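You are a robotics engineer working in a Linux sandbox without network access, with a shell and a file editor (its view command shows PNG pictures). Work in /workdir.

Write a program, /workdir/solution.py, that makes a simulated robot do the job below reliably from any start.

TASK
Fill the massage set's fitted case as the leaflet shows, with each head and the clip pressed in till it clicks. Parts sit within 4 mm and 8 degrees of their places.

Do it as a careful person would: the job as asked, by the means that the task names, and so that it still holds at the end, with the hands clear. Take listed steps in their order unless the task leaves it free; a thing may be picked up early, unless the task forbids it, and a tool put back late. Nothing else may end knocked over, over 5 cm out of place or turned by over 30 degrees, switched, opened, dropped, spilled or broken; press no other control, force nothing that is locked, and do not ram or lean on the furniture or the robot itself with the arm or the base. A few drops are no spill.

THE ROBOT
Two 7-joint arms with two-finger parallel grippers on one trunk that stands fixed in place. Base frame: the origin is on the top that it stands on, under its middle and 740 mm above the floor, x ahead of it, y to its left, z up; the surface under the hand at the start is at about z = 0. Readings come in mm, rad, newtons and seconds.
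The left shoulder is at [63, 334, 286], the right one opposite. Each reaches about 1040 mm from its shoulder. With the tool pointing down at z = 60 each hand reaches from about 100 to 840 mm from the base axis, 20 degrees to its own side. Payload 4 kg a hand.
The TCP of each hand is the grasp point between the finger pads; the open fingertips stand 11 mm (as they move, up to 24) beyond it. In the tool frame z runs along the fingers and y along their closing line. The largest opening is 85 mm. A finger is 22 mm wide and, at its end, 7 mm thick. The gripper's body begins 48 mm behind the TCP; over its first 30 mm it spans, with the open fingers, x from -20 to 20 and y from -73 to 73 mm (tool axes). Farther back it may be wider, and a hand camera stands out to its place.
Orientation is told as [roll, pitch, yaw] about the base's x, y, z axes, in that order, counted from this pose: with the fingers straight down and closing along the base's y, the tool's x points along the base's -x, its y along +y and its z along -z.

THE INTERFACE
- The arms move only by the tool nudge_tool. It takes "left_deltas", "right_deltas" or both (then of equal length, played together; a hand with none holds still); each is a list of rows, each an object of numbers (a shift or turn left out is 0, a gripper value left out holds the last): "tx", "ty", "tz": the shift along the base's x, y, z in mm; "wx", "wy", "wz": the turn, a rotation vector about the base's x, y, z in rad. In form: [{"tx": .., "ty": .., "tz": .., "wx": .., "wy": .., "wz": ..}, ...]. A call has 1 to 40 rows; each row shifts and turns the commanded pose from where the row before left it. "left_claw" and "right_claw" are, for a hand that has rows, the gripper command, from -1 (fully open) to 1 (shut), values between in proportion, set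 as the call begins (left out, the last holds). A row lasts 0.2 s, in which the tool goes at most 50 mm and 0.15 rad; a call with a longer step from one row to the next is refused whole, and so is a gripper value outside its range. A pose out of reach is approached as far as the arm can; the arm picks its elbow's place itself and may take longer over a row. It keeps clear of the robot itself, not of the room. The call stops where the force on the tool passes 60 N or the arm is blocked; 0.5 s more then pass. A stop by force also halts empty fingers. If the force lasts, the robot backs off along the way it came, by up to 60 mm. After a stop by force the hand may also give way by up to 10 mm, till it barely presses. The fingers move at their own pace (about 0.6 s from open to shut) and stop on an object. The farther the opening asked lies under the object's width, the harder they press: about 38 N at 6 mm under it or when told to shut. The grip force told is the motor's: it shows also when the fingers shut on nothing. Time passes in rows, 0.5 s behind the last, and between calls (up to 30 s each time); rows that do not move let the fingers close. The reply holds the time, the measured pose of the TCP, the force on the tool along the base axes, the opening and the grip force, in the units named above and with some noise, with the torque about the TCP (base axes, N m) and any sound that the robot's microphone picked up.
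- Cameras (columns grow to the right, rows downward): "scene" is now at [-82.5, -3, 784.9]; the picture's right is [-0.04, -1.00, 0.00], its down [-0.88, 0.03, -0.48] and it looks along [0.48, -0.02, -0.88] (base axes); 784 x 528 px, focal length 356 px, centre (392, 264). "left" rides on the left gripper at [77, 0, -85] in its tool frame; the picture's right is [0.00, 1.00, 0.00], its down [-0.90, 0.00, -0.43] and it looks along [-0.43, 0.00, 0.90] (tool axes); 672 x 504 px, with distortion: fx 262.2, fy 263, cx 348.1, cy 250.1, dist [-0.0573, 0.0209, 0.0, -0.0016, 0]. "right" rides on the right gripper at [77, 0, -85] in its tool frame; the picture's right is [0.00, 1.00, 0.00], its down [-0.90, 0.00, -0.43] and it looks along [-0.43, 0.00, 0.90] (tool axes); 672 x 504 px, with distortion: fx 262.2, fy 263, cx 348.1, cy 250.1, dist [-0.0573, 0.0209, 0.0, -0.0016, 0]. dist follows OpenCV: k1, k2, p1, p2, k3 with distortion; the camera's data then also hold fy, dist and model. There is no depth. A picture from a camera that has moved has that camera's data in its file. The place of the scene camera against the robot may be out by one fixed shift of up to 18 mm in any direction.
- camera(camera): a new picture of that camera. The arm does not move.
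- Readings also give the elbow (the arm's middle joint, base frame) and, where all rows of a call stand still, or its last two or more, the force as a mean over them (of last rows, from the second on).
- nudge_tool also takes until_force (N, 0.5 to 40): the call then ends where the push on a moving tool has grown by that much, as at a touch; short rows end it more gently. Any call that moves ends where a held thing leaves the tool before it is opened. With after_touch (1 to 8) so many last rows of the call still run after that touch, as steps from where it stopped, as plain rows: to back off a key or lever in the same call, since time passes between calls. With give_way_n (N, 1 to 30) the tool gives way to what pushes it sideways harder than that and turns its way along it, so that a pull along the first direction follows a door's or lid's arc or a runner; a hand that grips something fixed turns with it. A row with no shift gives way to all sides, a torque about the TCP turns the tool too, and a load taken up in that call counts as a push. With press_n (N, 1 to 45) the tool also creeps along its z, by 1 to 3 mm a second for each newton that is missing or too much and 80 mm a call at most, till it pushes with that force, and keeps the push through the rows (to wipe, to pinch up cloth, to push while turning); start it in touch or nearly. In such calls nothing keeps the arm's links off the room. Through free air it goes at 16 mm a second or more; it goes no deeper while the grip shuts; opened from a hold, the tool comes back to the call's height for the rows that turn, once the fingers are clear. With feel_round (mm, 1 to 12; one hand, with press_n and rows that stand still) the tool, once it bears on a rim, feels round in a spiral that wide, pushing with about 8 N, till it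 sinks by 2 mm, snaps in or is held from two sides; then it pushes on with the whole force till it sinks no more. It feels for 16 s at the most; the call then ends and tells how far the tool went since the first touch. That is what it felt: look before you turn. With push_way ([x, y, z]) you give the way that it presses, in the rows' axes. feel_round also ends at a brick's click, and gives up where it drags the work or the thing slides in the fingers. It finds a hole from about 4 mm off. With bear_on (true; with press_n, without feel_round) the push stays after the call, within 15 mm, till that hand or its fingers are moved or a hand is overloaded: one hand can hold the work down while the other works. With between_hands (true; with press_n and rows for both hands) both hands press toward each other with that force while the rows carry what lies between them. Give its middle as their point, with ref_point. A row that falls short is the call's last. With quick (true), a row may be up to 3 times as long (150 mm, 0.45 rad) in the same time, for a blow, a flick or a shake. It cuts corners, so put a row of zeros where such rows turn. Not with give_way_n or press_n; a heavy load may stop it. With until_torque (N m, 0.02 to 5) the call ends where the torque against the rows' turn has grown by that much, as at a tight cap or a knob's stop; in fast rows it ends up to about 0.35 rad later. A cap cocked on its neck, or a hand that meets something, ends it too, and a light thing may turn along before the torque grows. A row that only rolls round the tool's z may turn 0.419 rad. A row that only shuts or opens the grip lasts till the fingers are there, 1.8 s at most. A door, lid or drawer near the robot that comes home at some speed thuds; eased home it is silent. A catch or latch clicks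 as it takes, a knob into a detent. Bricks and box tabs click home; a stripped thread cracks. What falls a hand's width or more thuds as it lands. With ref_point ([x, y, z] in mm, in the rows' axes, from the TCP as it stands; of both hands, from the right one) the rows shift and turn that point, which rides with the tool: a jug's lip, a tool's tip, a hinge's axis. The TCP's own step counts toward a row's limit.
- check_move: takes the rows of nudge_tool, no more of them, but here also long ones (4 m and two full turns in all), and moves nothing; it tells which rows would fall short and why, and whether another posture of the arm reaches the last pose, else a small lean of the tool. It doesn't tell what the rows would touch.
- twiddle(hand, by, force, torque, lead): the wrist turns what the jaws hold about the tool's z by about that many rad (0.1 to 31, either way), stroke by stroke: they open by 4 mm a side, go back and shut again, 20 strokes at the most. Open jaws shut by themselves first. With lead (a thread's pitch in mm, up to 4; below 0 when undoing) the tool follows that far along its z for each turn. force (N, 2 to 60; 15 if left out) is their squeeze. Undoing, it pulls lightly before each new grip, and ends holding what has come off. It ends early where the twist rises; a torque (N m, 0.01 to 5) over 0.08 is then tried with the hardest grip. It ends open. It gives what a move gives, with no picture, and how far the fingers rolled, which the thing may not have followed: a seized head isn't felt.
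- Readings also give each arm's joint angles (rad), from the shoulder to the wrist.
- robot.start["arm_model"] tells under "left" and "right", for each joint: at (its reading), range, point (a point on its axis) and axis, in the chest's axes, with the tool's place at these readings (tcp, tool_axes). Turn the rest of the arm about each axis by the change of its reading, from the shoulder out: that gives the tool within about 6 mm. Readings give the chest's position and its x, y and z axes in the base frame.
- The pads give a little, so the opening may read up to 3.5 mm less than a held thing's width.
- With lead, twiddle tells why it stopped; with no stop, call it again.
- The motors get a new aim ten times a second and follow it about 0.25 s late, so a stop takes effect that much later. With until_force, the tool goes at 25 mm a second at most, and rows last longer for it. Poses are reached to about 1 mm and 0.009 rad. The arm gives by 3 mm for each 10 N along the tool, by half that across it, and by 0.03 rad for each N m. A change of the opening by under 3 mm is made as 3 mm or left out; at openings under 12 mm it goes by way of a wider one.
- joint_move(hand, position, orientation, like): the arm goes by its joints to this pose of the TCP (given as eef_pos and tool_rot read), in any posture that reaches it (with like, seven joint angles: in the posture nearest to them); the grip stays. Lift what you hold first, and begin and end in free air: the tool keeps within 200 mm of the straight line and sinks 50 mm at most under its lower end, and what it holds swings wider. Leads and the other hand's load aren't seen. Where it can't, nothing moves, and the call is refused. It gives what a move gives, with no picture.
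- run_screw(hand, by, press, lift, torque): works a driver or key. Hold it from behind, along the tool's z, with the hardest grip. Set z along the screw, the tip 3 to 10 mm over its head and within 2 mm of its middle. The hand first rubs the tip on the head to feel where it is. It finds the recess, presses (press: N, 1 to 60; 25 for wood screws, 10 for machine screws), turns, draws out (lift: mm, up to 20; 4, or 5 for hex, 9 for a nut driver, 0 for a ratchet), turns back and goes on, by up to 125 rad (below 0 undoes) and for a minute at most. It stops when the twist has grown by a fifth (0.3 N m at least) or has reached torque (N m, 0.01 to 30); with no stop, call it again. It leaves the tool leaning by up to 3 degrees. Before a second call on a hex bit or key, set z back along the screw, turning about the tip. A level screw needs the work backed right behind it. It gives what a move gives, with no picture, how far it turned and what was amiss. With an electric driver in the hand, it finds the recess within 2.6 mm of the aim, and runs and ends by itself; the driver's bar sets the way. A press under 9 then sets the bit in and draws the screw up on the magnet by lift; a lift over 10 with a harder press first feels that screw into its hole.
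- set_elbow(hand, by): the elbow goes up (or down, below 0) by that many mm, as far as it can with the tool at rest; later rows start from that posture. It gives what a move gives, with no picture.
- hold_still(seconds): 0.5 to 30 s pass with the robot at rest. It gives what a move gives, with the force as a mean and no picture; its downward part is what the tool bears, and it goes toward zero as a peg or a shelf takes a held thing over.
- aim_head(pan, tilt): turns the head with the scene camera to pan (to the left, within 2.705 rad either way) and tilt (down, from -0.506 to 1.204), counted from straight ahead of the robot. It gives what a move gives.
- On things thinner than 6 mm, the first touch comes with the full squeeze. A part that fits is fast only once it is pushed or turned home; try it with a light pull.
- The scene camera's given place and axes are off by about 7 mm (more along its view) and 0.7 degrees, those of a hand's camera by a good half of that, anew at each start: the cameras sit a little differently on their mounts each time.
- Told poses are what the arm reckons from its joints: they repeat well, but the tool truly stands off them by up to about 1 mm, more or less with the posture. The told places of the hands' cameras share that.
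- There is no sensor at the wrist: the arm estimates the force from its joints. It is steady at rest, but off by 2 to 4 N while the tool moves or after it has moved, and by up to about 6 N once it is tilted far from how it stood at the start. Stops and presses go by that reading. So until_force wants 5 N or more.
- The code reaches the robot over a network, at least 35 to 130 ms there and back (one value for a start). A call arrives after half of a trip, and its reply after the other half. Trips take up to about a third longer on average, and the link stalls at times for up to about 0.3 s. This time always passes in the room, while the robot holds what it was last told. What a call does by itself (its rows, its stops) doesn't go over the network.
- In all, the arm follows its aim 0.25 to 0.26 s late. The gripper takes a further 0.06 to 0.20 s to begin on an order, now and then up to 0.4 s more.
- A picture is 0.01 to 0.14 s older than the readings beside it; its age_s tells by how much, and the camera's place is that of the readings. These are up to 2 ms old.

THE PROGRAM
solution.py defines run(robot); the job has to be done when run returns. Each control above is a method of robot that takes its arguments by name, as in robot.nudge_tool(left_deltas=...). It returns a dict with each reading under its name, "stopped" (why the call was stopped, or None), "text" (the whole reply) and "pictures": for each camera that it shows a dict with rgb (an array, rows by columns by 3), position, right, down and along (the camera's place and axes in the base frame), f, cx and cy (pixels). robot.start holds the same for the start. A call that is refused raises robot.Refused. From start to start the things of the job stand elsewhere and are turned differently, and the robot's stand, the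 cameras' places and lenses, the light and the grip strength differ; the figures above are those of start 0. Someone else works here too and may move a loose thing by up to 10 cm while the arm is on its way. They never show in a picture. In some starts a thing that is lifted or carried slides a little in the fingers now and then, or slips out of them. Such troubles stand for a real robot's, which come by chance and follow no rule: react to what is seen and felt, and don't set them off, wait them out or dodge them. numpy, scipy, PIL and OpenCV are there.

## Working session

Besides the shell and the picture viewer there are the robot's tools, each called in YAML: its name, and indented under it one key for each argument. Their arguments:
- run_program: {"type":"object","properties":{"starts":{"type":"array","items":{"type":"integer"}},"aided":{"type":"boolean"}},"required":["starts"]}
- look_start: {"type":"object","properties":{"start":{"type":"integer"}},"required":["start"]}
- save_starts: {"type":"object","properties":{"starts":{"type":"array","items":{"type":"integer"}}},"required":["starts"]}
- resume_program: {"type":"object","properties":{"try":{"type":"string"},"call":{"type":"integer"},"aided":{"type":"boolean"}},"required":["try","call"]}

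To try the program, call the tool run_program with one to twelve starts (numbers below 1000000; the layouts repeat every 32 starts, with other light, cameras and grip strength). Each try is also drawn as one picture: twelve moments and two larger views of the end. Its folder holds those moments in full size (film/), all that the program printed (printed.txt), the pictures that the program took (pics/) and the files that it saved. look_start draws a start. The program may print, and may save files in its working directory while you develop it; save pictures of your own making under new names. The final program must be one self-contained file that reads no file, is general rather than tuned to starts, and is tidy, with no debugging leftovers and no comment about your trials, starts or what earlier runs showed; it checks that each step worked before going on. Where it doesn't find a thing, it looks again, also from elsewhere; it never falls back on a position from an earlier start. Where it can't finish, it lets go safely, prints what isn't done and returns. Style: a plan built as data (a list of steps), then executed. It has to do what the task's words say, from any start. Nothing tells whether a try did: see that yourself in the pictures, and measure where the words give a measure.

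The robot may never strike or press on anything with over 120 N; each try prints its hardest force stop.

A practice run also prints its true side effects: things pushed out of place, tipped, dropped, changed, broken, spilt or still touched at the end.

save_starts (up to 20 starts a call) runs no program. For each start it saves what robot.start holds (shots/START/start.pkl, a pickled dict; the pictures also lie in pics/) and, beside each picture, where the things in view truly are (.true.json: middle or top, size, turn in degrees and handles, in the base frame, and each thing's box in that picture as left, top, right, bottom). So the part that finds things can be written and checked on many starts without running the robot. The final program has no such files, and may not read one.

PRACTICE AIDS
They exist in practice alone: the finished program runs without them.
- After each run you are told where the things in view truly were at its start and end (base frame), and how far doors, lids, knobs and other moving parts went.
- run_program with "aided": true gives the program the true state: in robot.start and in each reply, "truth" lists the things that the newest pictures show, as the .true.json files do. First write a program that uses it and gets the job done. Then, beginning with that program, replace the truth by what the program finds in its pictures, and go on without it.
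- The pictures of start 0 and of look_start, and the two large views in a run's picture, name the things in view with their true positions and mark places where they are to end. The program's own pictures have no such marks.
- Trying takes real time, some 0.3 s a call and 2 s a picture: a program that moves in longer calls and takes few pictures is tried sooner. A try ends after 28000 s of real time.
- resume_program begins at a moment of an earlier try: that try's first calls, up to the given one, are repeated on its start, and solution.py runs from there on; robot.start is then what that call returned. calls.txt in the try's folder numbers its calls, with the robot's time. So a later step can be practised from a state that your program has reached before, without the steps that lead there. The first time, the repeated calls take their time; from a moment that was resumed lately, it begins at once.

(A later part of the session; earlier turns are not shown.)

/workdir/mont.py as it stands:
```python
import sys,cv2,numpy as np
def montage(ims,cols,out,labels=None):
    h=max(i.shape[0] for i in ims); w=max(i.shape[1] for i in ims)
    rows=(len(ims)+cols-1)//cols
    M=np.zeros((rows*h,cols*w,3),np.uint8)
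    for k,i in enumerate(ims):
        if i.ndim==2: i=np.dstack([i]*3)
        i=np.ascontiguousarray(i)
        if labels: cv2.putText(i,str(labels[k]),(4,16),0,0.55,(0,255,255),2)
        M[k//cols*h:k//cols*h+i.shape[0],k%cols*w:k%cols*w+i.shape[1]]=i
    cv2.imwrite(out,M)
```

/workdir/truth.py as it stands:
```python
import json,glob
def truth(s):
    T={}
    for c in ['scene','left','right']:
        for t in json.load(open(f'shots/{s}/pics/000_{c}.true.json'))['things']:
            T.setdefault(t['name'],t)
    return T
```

View /workdir/tmp/a.png

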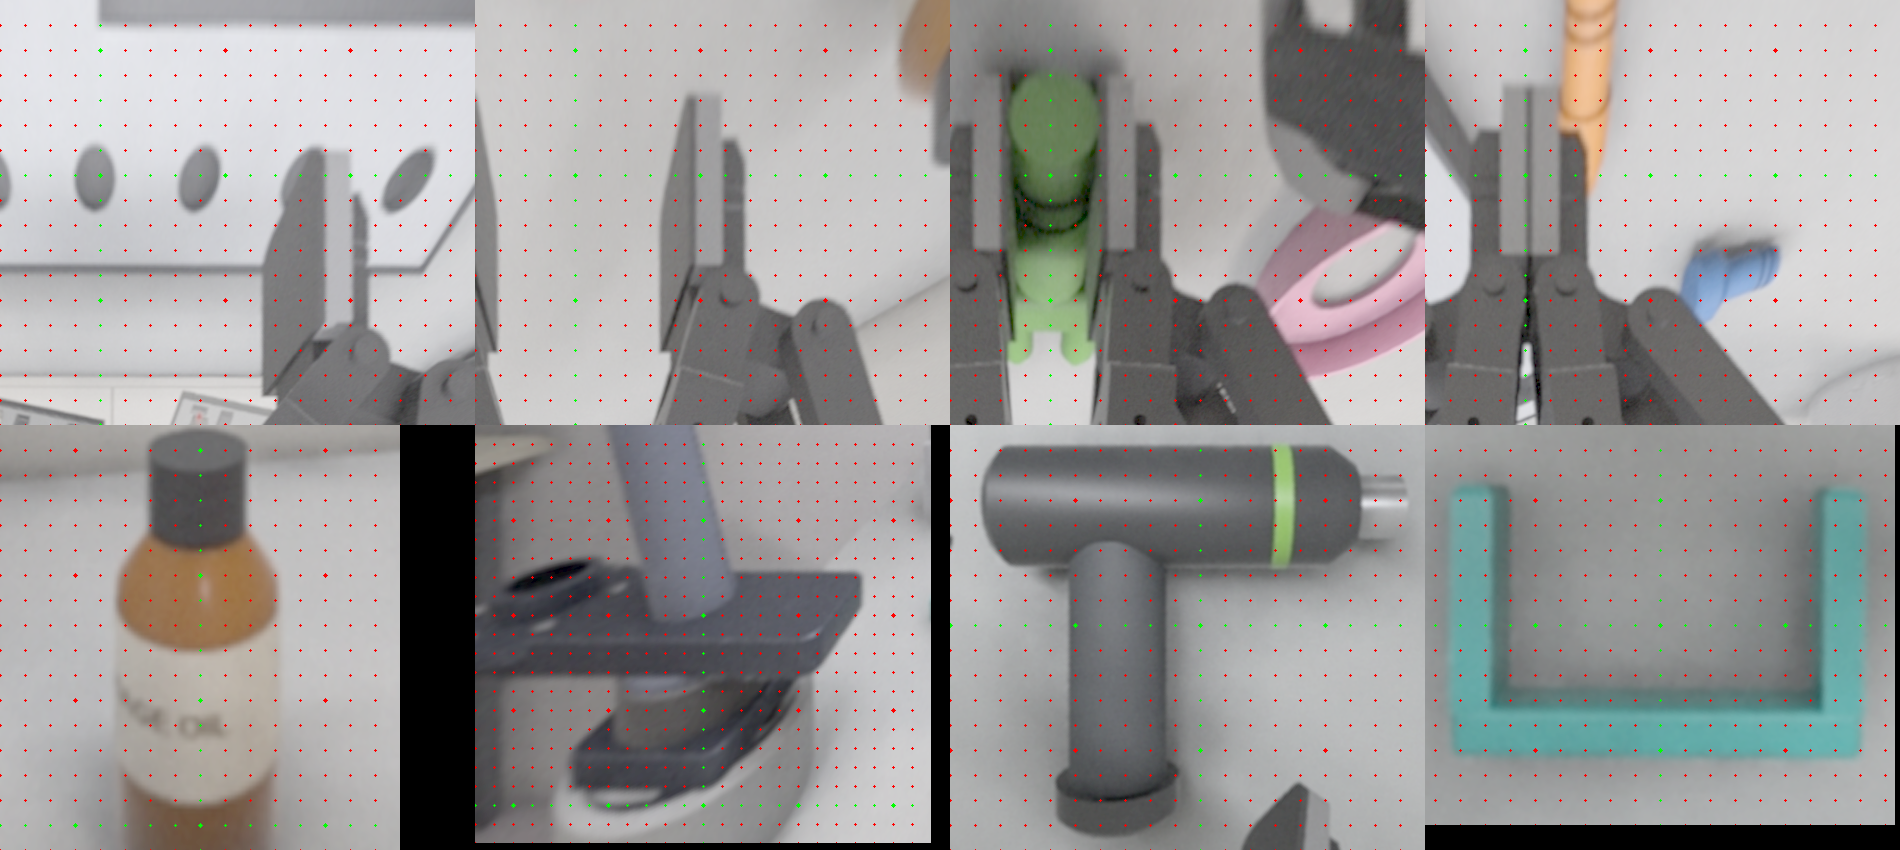

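```bash
cd /workdir && ls && wc -l src/*.py && cat src/1_geometry.py
```

```text
ba.py
base.py
base2.py
cal1.py
exp1.py
exp2.py
exp3.py
exp4.py
exp5.py
exp6.py
geo.py
kin0.py
mont.py
pics
runs
shots
solution.py
src
start0
t_models.py
tmp
truth.py
  142 src/1_geometry.py
  158 src/2_models.py
  230 src/3_vision.py
  530 total
"""Fills the massage set's fitted case in the leaflet's order.

Parts and case are found by fitting 3D models to the camera pictures. The gun, battery, charger
and bottle are laid in from above. The heads and the clip lie on their sides: one hand lifts them
and passes them to the other, which holds them upright and presses them in till they click.
Lengths are in mm; poses are 4 x 4 matrices in the base frame unless named otherwise.
"""
from dataclasses import dataclass, field
from functools import lru_cache
from itertools import product

import cv2
import numpy as np
from scipy.spatial.transform import Rotation

# The leaflet's steps; the heads of one step, and the last two parts, may come in any order.
PLAN = [
    ("lay", "gun"),
    ("press", "clip"),
    ("press", "ball"), ("press", "flat"), ("press", "bullet"), ("press", "fork"),
    ("press", "cushion"), ("press", "wedge"), ("press", "dome"),
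    ("lay", "battery"),
    ("lay", "charger"), ("lay", "bottle"),
]


class Trouble(Exception):
    """A step did not go as planned."""


# ---------------------------------------------------------------------------- geometry

def pose(position=(0, 0, 0), axes=np.eye(3)):
    T = np.eye(4)
    T[:3, :3], T[:3, 3] = axes, position
    return T


def shift(x=0.0, y=0.0, z=0.0):
    return pose((x, y, z))


def turn(axis, degrees):
    return pose(axes=Rotation.from_euler(axis, degrees, degrees=True).as_matrix())


def twist(vector):
    """The pose that shifts by vector[:3] and turns by the rotation vector vector[3:]."""
    return pose(vector[:3], Rotation.from_rotvec(vector[3:]).as_matrix())


def untwist(T):
    return np.r_[T[:3, 3], Rotation.from_matrix(T[:3, :3]).as_rotvec()]


def inverse(T):
    return pose(-T[:3, :3].T @ T[:3, 3], T[:3, :3].T)


def carry(T, points):
    return np.asarray(points, float) @ T[:3, :3].T + T[:3, 3]


def unit(v):
    return v / np.maximum(np.linalg.norm(v, axis=-1, keepdims=True), 1e-9)


def squared_up(axes):
    u, _, v = np.linalg.svd(np.asarray(axes, float))
    return u @ v


def apart(A, B):
    """Distance (mm) and angle (degrees) between two poses."""
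    d = untwist(inverse(A) @ B)
    return np.linalg.norm(d[:3]), np.degrees(np.linalg.norm(d[3:]))


def angle_between(a, b):
    return np.degrees(np.arccos(np.clip(unit(a) @ unit(b), -1, 1)))


def between(A, B, share):
    return pose(A[:3, 3] + share * (B[:3, 3] - A[:3, 3]),
                A[:3, :3] @ Rotation.from_rotvec(share * untwist(inverse(A) @ B)[3:]).as_matrix())


@dataclass
class Box:
    """A box about the origin of its frame, grown by a radius."""
    frame: np.ndarray
    half: np.ndarray
    radius: float = 0.0

    def moved(self, T):
        return Box(T @ self.frame, self.half, self.radius)

    def distance(self, points):
        beyond = np.abs((points - self.frame[:3, 3]) @ self.frame[:3, :3]) - self.half
        inside = np.minimum(beyond.max(-1), 0)
        return np.linalg.norm(np.maximum(beyond, 0), axis=-1) + inside - self.radius

    def hides(self, eye, points, grow):
        """Which of the points lie behind the box, seen from the eye."""
        start = (eye - self.frame[:3, 3]) @ self.frame[:3, :3]
        way = (points - eye) @ self.frame[:3, :3] + 1e-9
        half = self.half + self.radius + grow
        a, b = (-half - start) / way, (half - start) / way
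        enter, leave = np.minimum(a, b).max(-1), np.maximum(a, b).min(-1)
        return (enter < leave) & (enter > 0) & (enter < 1 - 2 * grow / np.linalg.norm(way, axis=-1))

    def skin(self, pitch):
        """Points spread over the surface."""
        half = self.half + self.radius
        ticks = [np.linspace(-h, h, int(np.ceil(2 * h / pitch)) + 1) for h in half]
        grid = np.stack(np.meshgrid(*ticks), -1).reshape(-1, 3)
        return carry(self.frame, grid[(np.abs(grid) > half - 1e-6).any(1)])


def box(x, y, z, radius=0.0):
    low, high = np.sort(np.array([x, y, z], float)).T
    return Box(pose((low + high) / 2), (high - low) / 2, radius)


def capsule(a, b, radius):
    a, b = np.asarray(a, float), np.asarray(b, float)
    axes = Rotation.align_vectors([b - a], [[0, 0, 1]])[0].as_matrix()
    return Box(pose((a + b) / 2, axes), np.array([0, 0, np.linalg.norm(b - a) / 2]), radius)


def clearance(points, radii, boxes):
    """The least distance from the balls (..., n, 3) to any of the boxes, per set of balls."""
    least = np.full(points.shape[:-2], 200.0)
    flat = points.reshape(-1, 3)
    middle = (flat.min(0) + flat.max(0)) / 2
    span = np.linalg.norm(flat.max(0) - middle) + np.max(radii)
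    for b in boxes:
        if b.distance(middle) - span < 60:
            least = np.minimum(least, (b.distance(points) - radii).min(-1))
    return least
```

```bash
cd /workdir && cat src/2_models.py
```

```text
# ---------------------------------------------------------------------------- the things

FOAM_TOP = 30.0
DARK, WHITE = "dark", "white"  # a piece's colour is one of these, a hue in degrees, or None


def lathe(*profile):
    """The convex solid got by turning the (radius, z) pairs about z."""
    a = np.linspace(0, 2 * np.pi, 32, endpoint=False)
    return np.vstack([np.c_[r * np.cos(a), r * np.sin(a), np.full(len(a), z)] for r, z in profile])


def block(x, y, z, rounding=0.0):
    corners = np.array(list(product(x, y, z)), float)
    if not rounding:
        return corners
    outward = np.sign(corners - corners.mean(0))
    ways = unit(np.array([w for w in product((0, 1, 2), repeat=3) if any(w)], float))
    return (corners[:, None] + rounding * outward[:, None] * (ways - 1)).reshape(-1, 3)


def painted(colour, *solids):
    return [(solid, colour) for solid in solids]


@dataclass
class Grip:
    """A way to hold a part, in its frame: the pads close along `across` on the point `at`."""
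    at: tuple
    across: tuple
    width: float
    depth: float  # how far the fingertips reach past that point
    rolls: bool = False  # round there, so that the fingers may come from any side


@dataclass
class Part:
    """A part in its own frame: z points up as it sits in the case, from its lowest point."""
    pieces: list
    place: np.ndarray  # in the case's frame
    turns: int  # how many turns about z look the same; 0 if it is round
    top_grips: list  # from above when it is upright
    side_grips: list = field(default_factory=list)  # when it lies on its side
    rests: list = field(default_factory=lambda: [np.eye(4)])  # the ways in which it can lie

    def __post_init__(self):
        self.cloud = np.vstack([solid for solid, _ in self.pieces])
        self.middle = (self.cloud.min(0) + self.cloud.max(0)) / 2
        self.size = np.linalg.norm(self.cloud - self.middle, axis=1).max()
        self.boxes = [box(*zip(solid.min(0), solid.max(0))) for solid, _ in self.pieces]
        self.colours = list(dict.fromkeys(c for _, c in self.pieces if c is not None))

    def resting(self, xy, yaw, rest, level=0.0):
        """Its pose with the middle over xy, lying on a surface at that level."""
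        T = turn("z", yaw) @ rest @ pose(-self.middle)
        return shift(xy[0], xy[1], level - carry(T, self.cloud)[:, 2].min()) @ T

    def places(self, case):
        """All poses in which it sits in its place."""
        n = self.turns or 4
        return [case @ self.place @ turn("z", 360 * k / n) for k in range(n)]


def head(hole, colour, tilt, width, solids, turns=0):
    stem = lathe((8.6, 0), (10, 1.4), (10, 31))
    return Part(painted(colour, stem, *solids), shift(-153 + 51 * hole, 82, 10) @ turn("z", 90), turns,
                top_grips=[Grip((0, 0, 44), (1, 0, 0), width, 14)],
                side_grips=[Grip((0, 0, 10), (0, 1, 0), 20, 11, rolls=True)],
                rests=[turn("y", 90 - tilt), np.eye(4)])


def along(axis, solid, x=0, y=0, z=0):
    """A turned solid laid along x or y."""
    return carry(shift(x, y, z) @ (turn("y", 90) if axis == "x" else turn("x", -90)), solid)


ON_ITS_SIDE = turn("y", 90)
PRONG = lathe((6, 38), (6, 59), (2.8, 66))
PARTS = {
    "gun": Part(
        painted(DARK, along("x", lathe((19, -77.5), (24, -73), (24, 29)), y=48, z=24),
                along("x", lathe((24, 37), (24, 50), (16, 62)), y=48, z=24),
                along("y", lathe((19, -60), (19, 40)), x=-32.5, z=24),
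                along("y", lathe((24, -72), (24, -60)), x=-32.5, z=24))
        + painted(None, along("x", lathe((24, 29), (24, 37)), y=48, z=24),
                  along("x", lathe((12, 62), (12, 77.5)), y=48, z=24)),
        shift(-79.7, -28, 14), 1,
        [Grip((-32.5, 4, 24), (1, 0, 0), 38, 6), Grip((6, 48, 24), (0, 1, 0), 48, 6)]),
    "clip": Part(
        painted(178, block((-10, 10), (-41, 41), (45, 54)), block((-10, 10), (-41, -33), (0, 54)),
                block((-10, 10), (33, 41), (0, 54))),
        shift(-112.1, -45, 14) @ turn("z", 90), 2,
        top_grips=[Grip((0, 0, 50), (1, 0, 0), 20, 3)],
        side_grips=[Grip((0, y, 16), (0, 1, 0), 8, 7) for y in (-37, 37)],
        rests=[ON_ITS_SIDE, np.eye(4)]),
    "ball": head(0, DARK, 12, 38, [lathe(*[(19 * np.sin(a), 47 - 19 * np.cos(a))
                                           for a in np.linspace(0.1, 3.1, 18)])]),
    "flat": head(1, 218, 12, 36, [lathe((11, 30), (18, 37), (18, 50), (16, 52))]),
    "bullet": head(2, 23, 0, 24, [lathe((12, 30), (12, 46), (10.7, 53), (8, 60), (2, 68))]),
    "fork": head(3, 103, -2.5, 18, [block((-9, 9), (-18, 18), (30, 44), 4), PRONG + (0, 12, 0),
                                    PRONG - (0, 12, 0)], turns=2),
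    "cushion": head(4, 2, 0, 35, [lathe((11, 30), (17.5, 35), (17.5, 42)), lathe((15, 42), (15, 46)),
                                  lathe((17.5, 46), (17.5, 53), (8, 58))]),
    "wedge": head(5, 46, 0, 22, [np.vstack([block((-11, 11), (-11, 11), (30, 30)),
                                            block((-11, 11), (-17, 17), (36, 47)),
                                            block((-2, 2), (-17, 17), (66, 66))])], turns=2),
    "dome": head(6, 270, 9, 30, [lathe((11, 30), (15, 34), (15, 44), (7, 51))]),
    "battery": Part(
        painted(DARK, block((-17.5, 17.5), (-46, 46), (0, 35), 4)), shift(41, -49, 14), 2,
        [Grip((0, 0, 27), (1, 0, 0), 35, 8)]),
    "charger": Part(
        painted(WHITE, block((-22.5, 22.5), (-14.5, 14.5), (0, 45), 3))
        + painted(None, *[lathe((2, 45), (2, 64)) + (x, 0, 0) for x in (-9.5, 9.5)]),
        shift(125, -78, 14), 2,
        [Grip((0, 0, 35), (0, 1, 0), 29, 12), Grip((0, 0, 35), (1, 0, 0), 45, 12)]),
    "bottle": Part(
        painted(25, lathe((16, 0), (16, 13)), lathe((16, 43), (16, 47), (10, 59)))
        + painted(DARK, lathe((9.7, 59), (9.7, 75))) + painted(None, lathe((16, 13), (16, 43))),
        shift(125, -5, 14), 0,
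        [Grip((0, 0, 38), (1, 0, 0), 32, 14)]),
}


def rectangle(x, y, width, height):
    return np.array([(-1, -1), (1, -1), (1, 1), (-1, 1)]) * (width / 2, height / 2) + (x, y)


def circle(x, y, radius):
    a = np.linspace(0, 2 * np.pi, 24, endpoint=False)
    return np.c_[x + radius * np.cos(a), y + radius * np.sin(a)]


# The light foam's outline and its dark pockets, in the case's frame.
FOAM = rectangle(0, 0, 372, 222)
POCKETS = [circle(-153 + 51 * k, 82, 10.4) for k in range(7)] + [
    np.array([(-159, -5.5), (-137.7, -5.5), (-137.7, -101.6), (-86.6, -101.6), (-86.6, -5.5),
              (-0.5, -5.5), (-0.5, 45.6), (-159, 45.6)]),
    rectangle(41, -49.1, 38.2, 95.2), rectangle(125.1, -78.1, 48.1, 32), circle(125.1, -5, 17.2),
    rectangle(-149.2, -45.1, 9.2, 21.2), rectangle(-75.1, -45.1, 9.2, 21.2)]
CASE_BOX = box((-190, 190), (-115, 115), (0, FOAM_TOP))


def foam_edges():
    """Points on the foam's edges, and the ways from them into the foam."""
    points, ways = [], []
    for corners, side in [(FOAM, -1)] + [(pocket, 1) for pocket in POCKETS]:
        for a, b in zip(corners, np.roll(corners, -1, 0)):
            length = np.linalg.norm(b - a)
            shares = np.linspace(3 / length, 1 - 3 / length, int(length / 6) + 1) if length > 7 else [0.5]
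            for share in shares:
                points.append((*(a + share * (b - a)), FOAM_TOP))
                ways.append((side * (b[1] - a[1]) / length, side * (a[0] - b[0]) / length, 0))
    return np.array(points), np.array(ways)


FOAM_EDGES = foam_edges()
```

```bash
cd /workdir && cat src/3_vision.py; cat t_models.py
```

```text
# ---------------------------------------------------------------------------- pictures

class View:
    """A picture with its camera, and the boxes that stand in its way."""

    def __init__(self, picture, camera, fix, blockers):
        self.camera, self.blockers = camera, blockers
        self.told = camera_pose(picture)
        self.eye = self.told @ fix
        self.focus = np.array([picture["f"], picture.get("fy", picture["f"])], float)
        self.centre = np.array([picture["cx"], picture["cy"]], float)
        self.bend = np.array(picture.get("dist", np.zeros(5)), float)
        rgb = np.asarray(picture["rgb"], np.float32)
        some = rgb[::4, ::4].reshape(-1, 3) + 1
        some = some[some.mean(1) > 0.6 * np.percentile(some.mean(1), 80)]
        cast = np.median(some / some.mean(1, keepdims=True), 0) * np.median(some.mean(1))
        self.rgb = (rgb / cast).astype(np.float32)  # the table comes out near (1, 1, 1)
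        self.grey = cv2.GaussianBlur(self.rgb.mean(2), (0, 0), 0.6)
        self.made = {}

    def project(self, points):
        local = (np.asarray(points, float) - self.eye[:3, 3]) @ self.eye[:3, :3]
        x, y = np.moveaxis(np.clip(local[..., :2] / np.maximum(local[..., 2:], 1), -4, 4), -1, 0)
        k1, k2, p1, p2, k3 = self.bend
        r2 = x * x + y * y
        radial = 1 + r2 * (k1 + r2 * (k2 + r2 * k3))
        return np.stack([x * radial + 2 * p1 * x * y + p2 * (r2 + 2 * x * x),
                         y * radial + p1 * (r2 + 2 * y * y) + 2 * p2 * x * y], -1) * self.focus + self.centre

    def ground(self, pixels, level):
        """The points at that height that the pixels show."""
        flat = (np.asarray(pixels, float).reshape(-1, 1, 2) - self.centre) / self.focus
        flat = cv2.undistortPoints(flat, np.eye(3), self.bend).reshape(-1, 2)
        rays = np.c_[flat, np.ones(len(flat))] @ self.eye[:3, :3].T
        points = self.eye[:3, 3] + rays * ((level - self.eye[2, 3]) / np.minimum(rays[:, 2:], -1e-3))
        return points.reshape(np.shape(pixels)[:-1] + (3,))

    def scale(self, point):
        """Pixels for each mm at that point."""
        return self.focus[0] / max((point - self.eye[:3, 3]) @ self.eye[:3, 2], 1)

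    def sees(self, points, others=(), grow=1.5):
        pixels = self.project(points)
        seen = ((pixels > 3) & (pixels < np.array(self.grey.shape[::-1]) - 4)).all(-1)
        for b in (*self.blockers, *others):
            seen[seen] = ~b.hides(self.eye[:3, 3], points[seen], grow)
        return seen

    def cue(self, colour):
        """A picture that is high where that colour is, in proportion."""
        if colour == WHITE:
            return self.grey
        if colour == DARK:
            return -self.grey
        if ("cue", colour) not in self.made:
            pure = cv2.cvtColor(np.float32([[[colour, 1, 1]]]), cv2.COLOR_HSV2RGB)[0, 0]
            way = unit(pure - pure.mean())
            aside = np.cross(way, unit(np.ones(3))).astype(np.float32)
            smooth = cv2.GaussianBlur(self.rgb, (0, 0), 0.6)
            self.made["cue", colour] = np.maximum(smooth @ way - 1.2 * np.abs(smooth @ aside), 0) * 1.6
        return self.made["cue", colour]

    def mask(self, colour):
        """1 where the picture has that colour; with None, any colour that isn't the table's."""
        if ("mask", colour) not in self.made:
            hue, strength, value = cv2.split(cv2.cvtColor(cv2.GaussianBlur(self.rgb, (0, 0), 0.7),
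                                                          cv2.COLOR_RGB2HSV))
            if colour == WHITE:
                mask = (self.grey > 1.13 * self.backdrop(45)) & (strength < 0.2)
            elif colour == DARK:
                mask = (value < 0.58 * np.clip(self.backdrop(125), 0.75, 1.15)) & (strength * value < 0.12)
            elif colour is None:
                mask = (self.mask(DARK) > 0) | ((strength > 0.3) & (value > 0.2))
            else:
                off = np.abs((hue - colour + 180) % 360 - 180)
                mask = (off < (11 if colour < 60 else 22)) & (strength > 0.3) & (strength * value > 0.07)
            self.made["mask", colour] = mask.astype(np.float32)
        return self.made["mask", colour]

    def backdrop(self, span):
        """The usual brightness within that span of pixels."""
        small = np.clip(self.grey[::4, ::4] * 120, 0, 255).astype(np.uint8)
        usual = cv2.medianBlur(small, span // 4 * 2 + 1).astype(np.float32) / 120
        return cv2.resize(usual, self.grey.shape[::-1])


def camera_pose(picture):
    axes = np.column_stack([picture[k] for k in ("right", "down", "along")])
    return pose(picture["position"], squared_up(axes))


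def sample(image, pixels, how=cv2.INTER_LINEAR):
    grid = np.asarray(pixels, np.float32).reshape(len(pixels), -1, 2)
    if not grid.size:
        return np.zeros(np.shape(pixels)[:-1], np.float32)
    return cv2.remap(image, grid, None, how, borderMode=cv2.BORDER_REPLICATE).reshape(np.shape(pixels)[:-1])


def steps_along(image, pixels, ways, reach):
    """Where the image falls most steeply along each way: the offset, and by how much."""
    offsets = np.arange(-reach - 1.5, reach + 1.6, 0.25)
    lines = sample(image, pixels[:, None] + ways[:, None] * offsets[:, None], cv2.INTER_CUBIC)
    fall = lines[:, :-8] - lines[:, 8:]
    offsets = offsets[4:-4]
    best = (fall * (1 - 0.4 * (offsets / reach) ** 2))[:, 1:-1].argmax(1) + 1
    rows = np.arange(len(best))
    for _ in range(2):
        best = np.clip(best + np.stack([fall[rows, best + k] for k in (-1, 0, 1)]).argmax(0) - 1,
                       1, len(offsets) - 2)
    a, b, c = (fall[rows, best + k] for k in (-1, 0, 1))
    return offsets[best] + 0.25 * np.clip(0.5 * (c - a) / np.maximum(2 * b - a - c, 1e-6), -1, 1), b


@dataclass
class Edges:
    """Points of a model's outline in one view, with how far outside them the true edge lies."""
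    view: View
    points: np.ndarray
    ways: np.ndarray
    offsets: np.ndarray
    falls: np.ndarray

    def slopes(self, frame):
        """How the offsets shrink as the model shifts and turns in that frame."""
        here = self.view.project(self.points)
        push = np.stack([((self.view.project(self.points + 0.1 * axis) - here) * self.ways).sum(1) * 10
                         for axis in frame[:3, :3].T], 1)
        return np.c_[push, np.cross(carry(inverse(frame), self.points), push)]

    def weights(self, reach):
        sure = np.clip((self.falls - 0.03) / 0.08, 0, 1)
        return sure / (1 + (self.offsets / max(0.3 * reach, 0.5)) ** 2) ** 1.5

    def matched(self):
        return (self.falls > 0.045) & (np.abs(self.offsets) < 1.3)


def case_edges(case, view, reach, others=()):
    points, inward = carry(case, FOAM_EDGES[0]), FOAM_EDGES[1] @ case[:3, :3].T
    seen = view.sees(points + (0, 0, 0.5), others, grow=3)
    points, inward = points[seen], inward[seen]
    pixels = view.project(points)
    edge = unit(view.project(points + 0.1 * np.cross(inward, (0, 0, 1))) - pixels)
    ways = np.c_[edge[:, 1], -edge[:, 0]]
    ways *= np.sign(((pixels - view.project(points + 0.1 * inward)) * ways).sum(1))[:, None]
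    return Edges(view, points, ways, *steps_along(view.cue(WHITE), pixels, ways, reach))


def hulls(part, T, view):
    """Each piece's outline in the picture: its corners there and in space."""
    for solid, colour in part.pieces:
        points = carry(T, solid)
        pixels = view.project(points)
        order = cv2.convexHull(pixels.astype(np.float32), returnPoints=False)[:, 0]
        yield pixels[order], points[order], colour


def part_edges(part, T, view, reach, others=()):
    shapes = list(hulls(part, T, view))
    sides = [np.roll(pixels, -1, 0) - pixels for pixels, _, _ in shapes]
    normals = [unit(np.c_[side[:, 1], -side[:, 0]]) for side in sides]
    found = []
    for k, (pixels, corners, colour) in enumerate(shapes):
        if colour is None:
            continue
        run = np.r_[0, np.cumsum(np.linalg.norm(sides[k], axis=1) + 1e-9)]
        marks = np.arange(0.5, run[-1], max(2.0, run[-1] / 150))
        side = np.searchsorted(run, marks) - 1
        share = ((marks - run[side]) / np.diff(run)[side])[:, None]
        points = corners[side] * (1 - share) + np.roll(corners, -1, 0)[side] * share
        spots, ways = view.project(points), normals[k][side]
        free = view.sees(points, others)
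        for j, (other, _, _) in enumerate(shapes):
            if j != k:
                free &= (((spots + 1.5 * ways)[:, None] - other) * normals[j]).sum(2).max(1) > 0.3
        found.append((points[free], ways[free], *steps_along(view.cue(colour), spots[free], ways[free], reach)))
    return Edges(view, *map(np.concatenate, zip(*found)))


@dataclass
class Fit:
    pose: np.ndarray
    share: float  # of the outline in sight that lies on an edge
    count: int  # of such points

    def good(self, share=0.6, count=25):
        return self.share >= share and self.count >= count


def fit(edges_of, T, views, frame, slack, reaches):
    """Moves a model from the pose T onto its edges in the views.

    It may shift (mm) and turn (degrees) by about `slack` along and about the axes of `frame`.
    Later views may stand off against the first by the arms' small errors.
    """
    stiffness = 1 / np.r_[slack[:3], np.radians(slack[3:]), [0.7] * 3 * (len(views) - 1)] ** 2
    moved = np.zeros(len(stiffness))

    def measure(reach):
        for k, view in enumerate(views):
            off = np.r_[moved[3 * k + 3:3 * k + 6], 0, 0, 0] if k else np.zeros(6)
            yield edges_of(frame @ twist(moved[:6] + off) @ inverse(frame) @ T, view, reach)

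    for reach in reaches:
        normal, pull = np.diag(stiffness), -stiffness * moved
        for k, edges in enumerate(measure(reach)):
            slopes = np.zeros((len(edges.points), len(moved)))
            slopes[:, :6] = edges.slopes(frame @ pose(moved[:3]))
            if k:
                slopes[:, 3 * k + 3:3 * k + 6] = slopes[:, :3]
            weighted = slopes.T * edges.weights(reach)
            normal, pull = normal + weighted @ slopes, pull + weighted @ edges.offsets
        moved += np.linalg.solve(normal, pull)
    matched = np.concatenate([edges.matched() for edges in measure(2.5)])
    return Fit(frame @ twist(moved[:6]) @ inverse(frame) @ T, matched.sum() / max(len(matched), 1), matched.sum())


ON_A_SURFACE = np.array([20, 20, 0.3, 0.1, 0.1, 20])


def fit_case(case, views, others=(), reaches=(7, 5, 3, 2, 2)):
    return fit(lambda T, view, reach: case_edges(T, view, reach, others), case, views, case,
               ON_A_SURFACE, reaches)


def fit_part(part, T, views, slack=ON_A_SURFACE, axes=np.eye(3), others=(), reaches=(7, 5, 3, 2, 2), pivot=None):
    frame = pose(carry(T, part.middle) if pivot is None else pivot, axes)
    return fit(lambda T, view, reach: part_edges(part, T, view, reach, others), T, views, frame, slack, reaches)


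exec(''.join(open(f'src/{f}').read() for f in ['1_geometry.py','2_models.py','3_vision.py']))
import pickle,glob
from mont import montage
from truth import truth
np.set_printoptions(precision=2,suppress=True,linewidth=200)
X=np.load('tmp/x007.npy'); FIX={'left':twist(np.r_[X[3:6],X[6:9]/1000]),'right':twist(np.r_[X[11:14],X[14:17]/1000])}
def V(f,h=None):
    p=pickle.load(open(f,'rb')); h=h or p['cam']; return View(p,h,FIX[h],[])
def overlay(part,T,v,z=4,size=400):
    e=part_edges(part,T,v,2.5); c=v.project(carry(T,part.middle)); z=min(z,size/2.3/part.size/v.scale(carry(T,part.middle)))
    M=np.array([[z,0,size/2-c[0]*z],[0,z,size/2-c[1]*z]]); im=cv2.warpAffine(np.clip(v.rgb[...,::-1]**.7*160,0,255).astype(np.uint8),M,(size,size),flags=cv2.INTER_CUBIC)
    for q,m in zip(v.project(e.points),e.matched()): cv2.circle(im,tuple(np.round(M@[*q,1]).astype(int)),1,(255,255,255) if m else (255,0,255),-1)
    return im
if __name__=='__main__':
    T1=truth(1); ims=[]
    L=[('ball','005_start1/p005_ball','right',180),('bullet','005_start1/p006_bullet','right',180),('flat','005_start1/p007_flat','right',108),('cushion','005_start1/p008_cushion','right',180),('fork','005_start1/p009_fork','right',270),('wedge','005_start1/p010_wedge','right',270),('dome','005_start1/p011_dome','right',180),('charger','005_start1/p012_charger','right',0),('gun','009_start1/p011_gun',None,0),('battery','009_start1/p012_pack',None,0),('clip','005_start1/p016_clip','left',270),('bottle','009_start1/p008_bottle',None,0),('charger','009_start1/p009_fork',None,0),('fork','009_start1/p009_fork',None,270),('cushion','009_start1/p009_fork',None,180),('wedge','007_start1/p015_hoB',None,270)]
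    for n,f,h,off in L:
        t=[t for k,t in T1.items() if n in k.split()][0]; part=PARTS[n]; v=V(f'runs/{f}.pkl',h)
        T=part.resting(t['centre'],t['yaw']+off,part.rests[0]); F=fit_part(part,T,[v])
        print(n,carry(F.pose,part.middle)-t['centre'],apart(T,F.pose)[1].round(1),round(F.share,2),F.count); ims.append(overlay(part,F.pose,v))
    montage(ims,4,'tmp/a.png')
```

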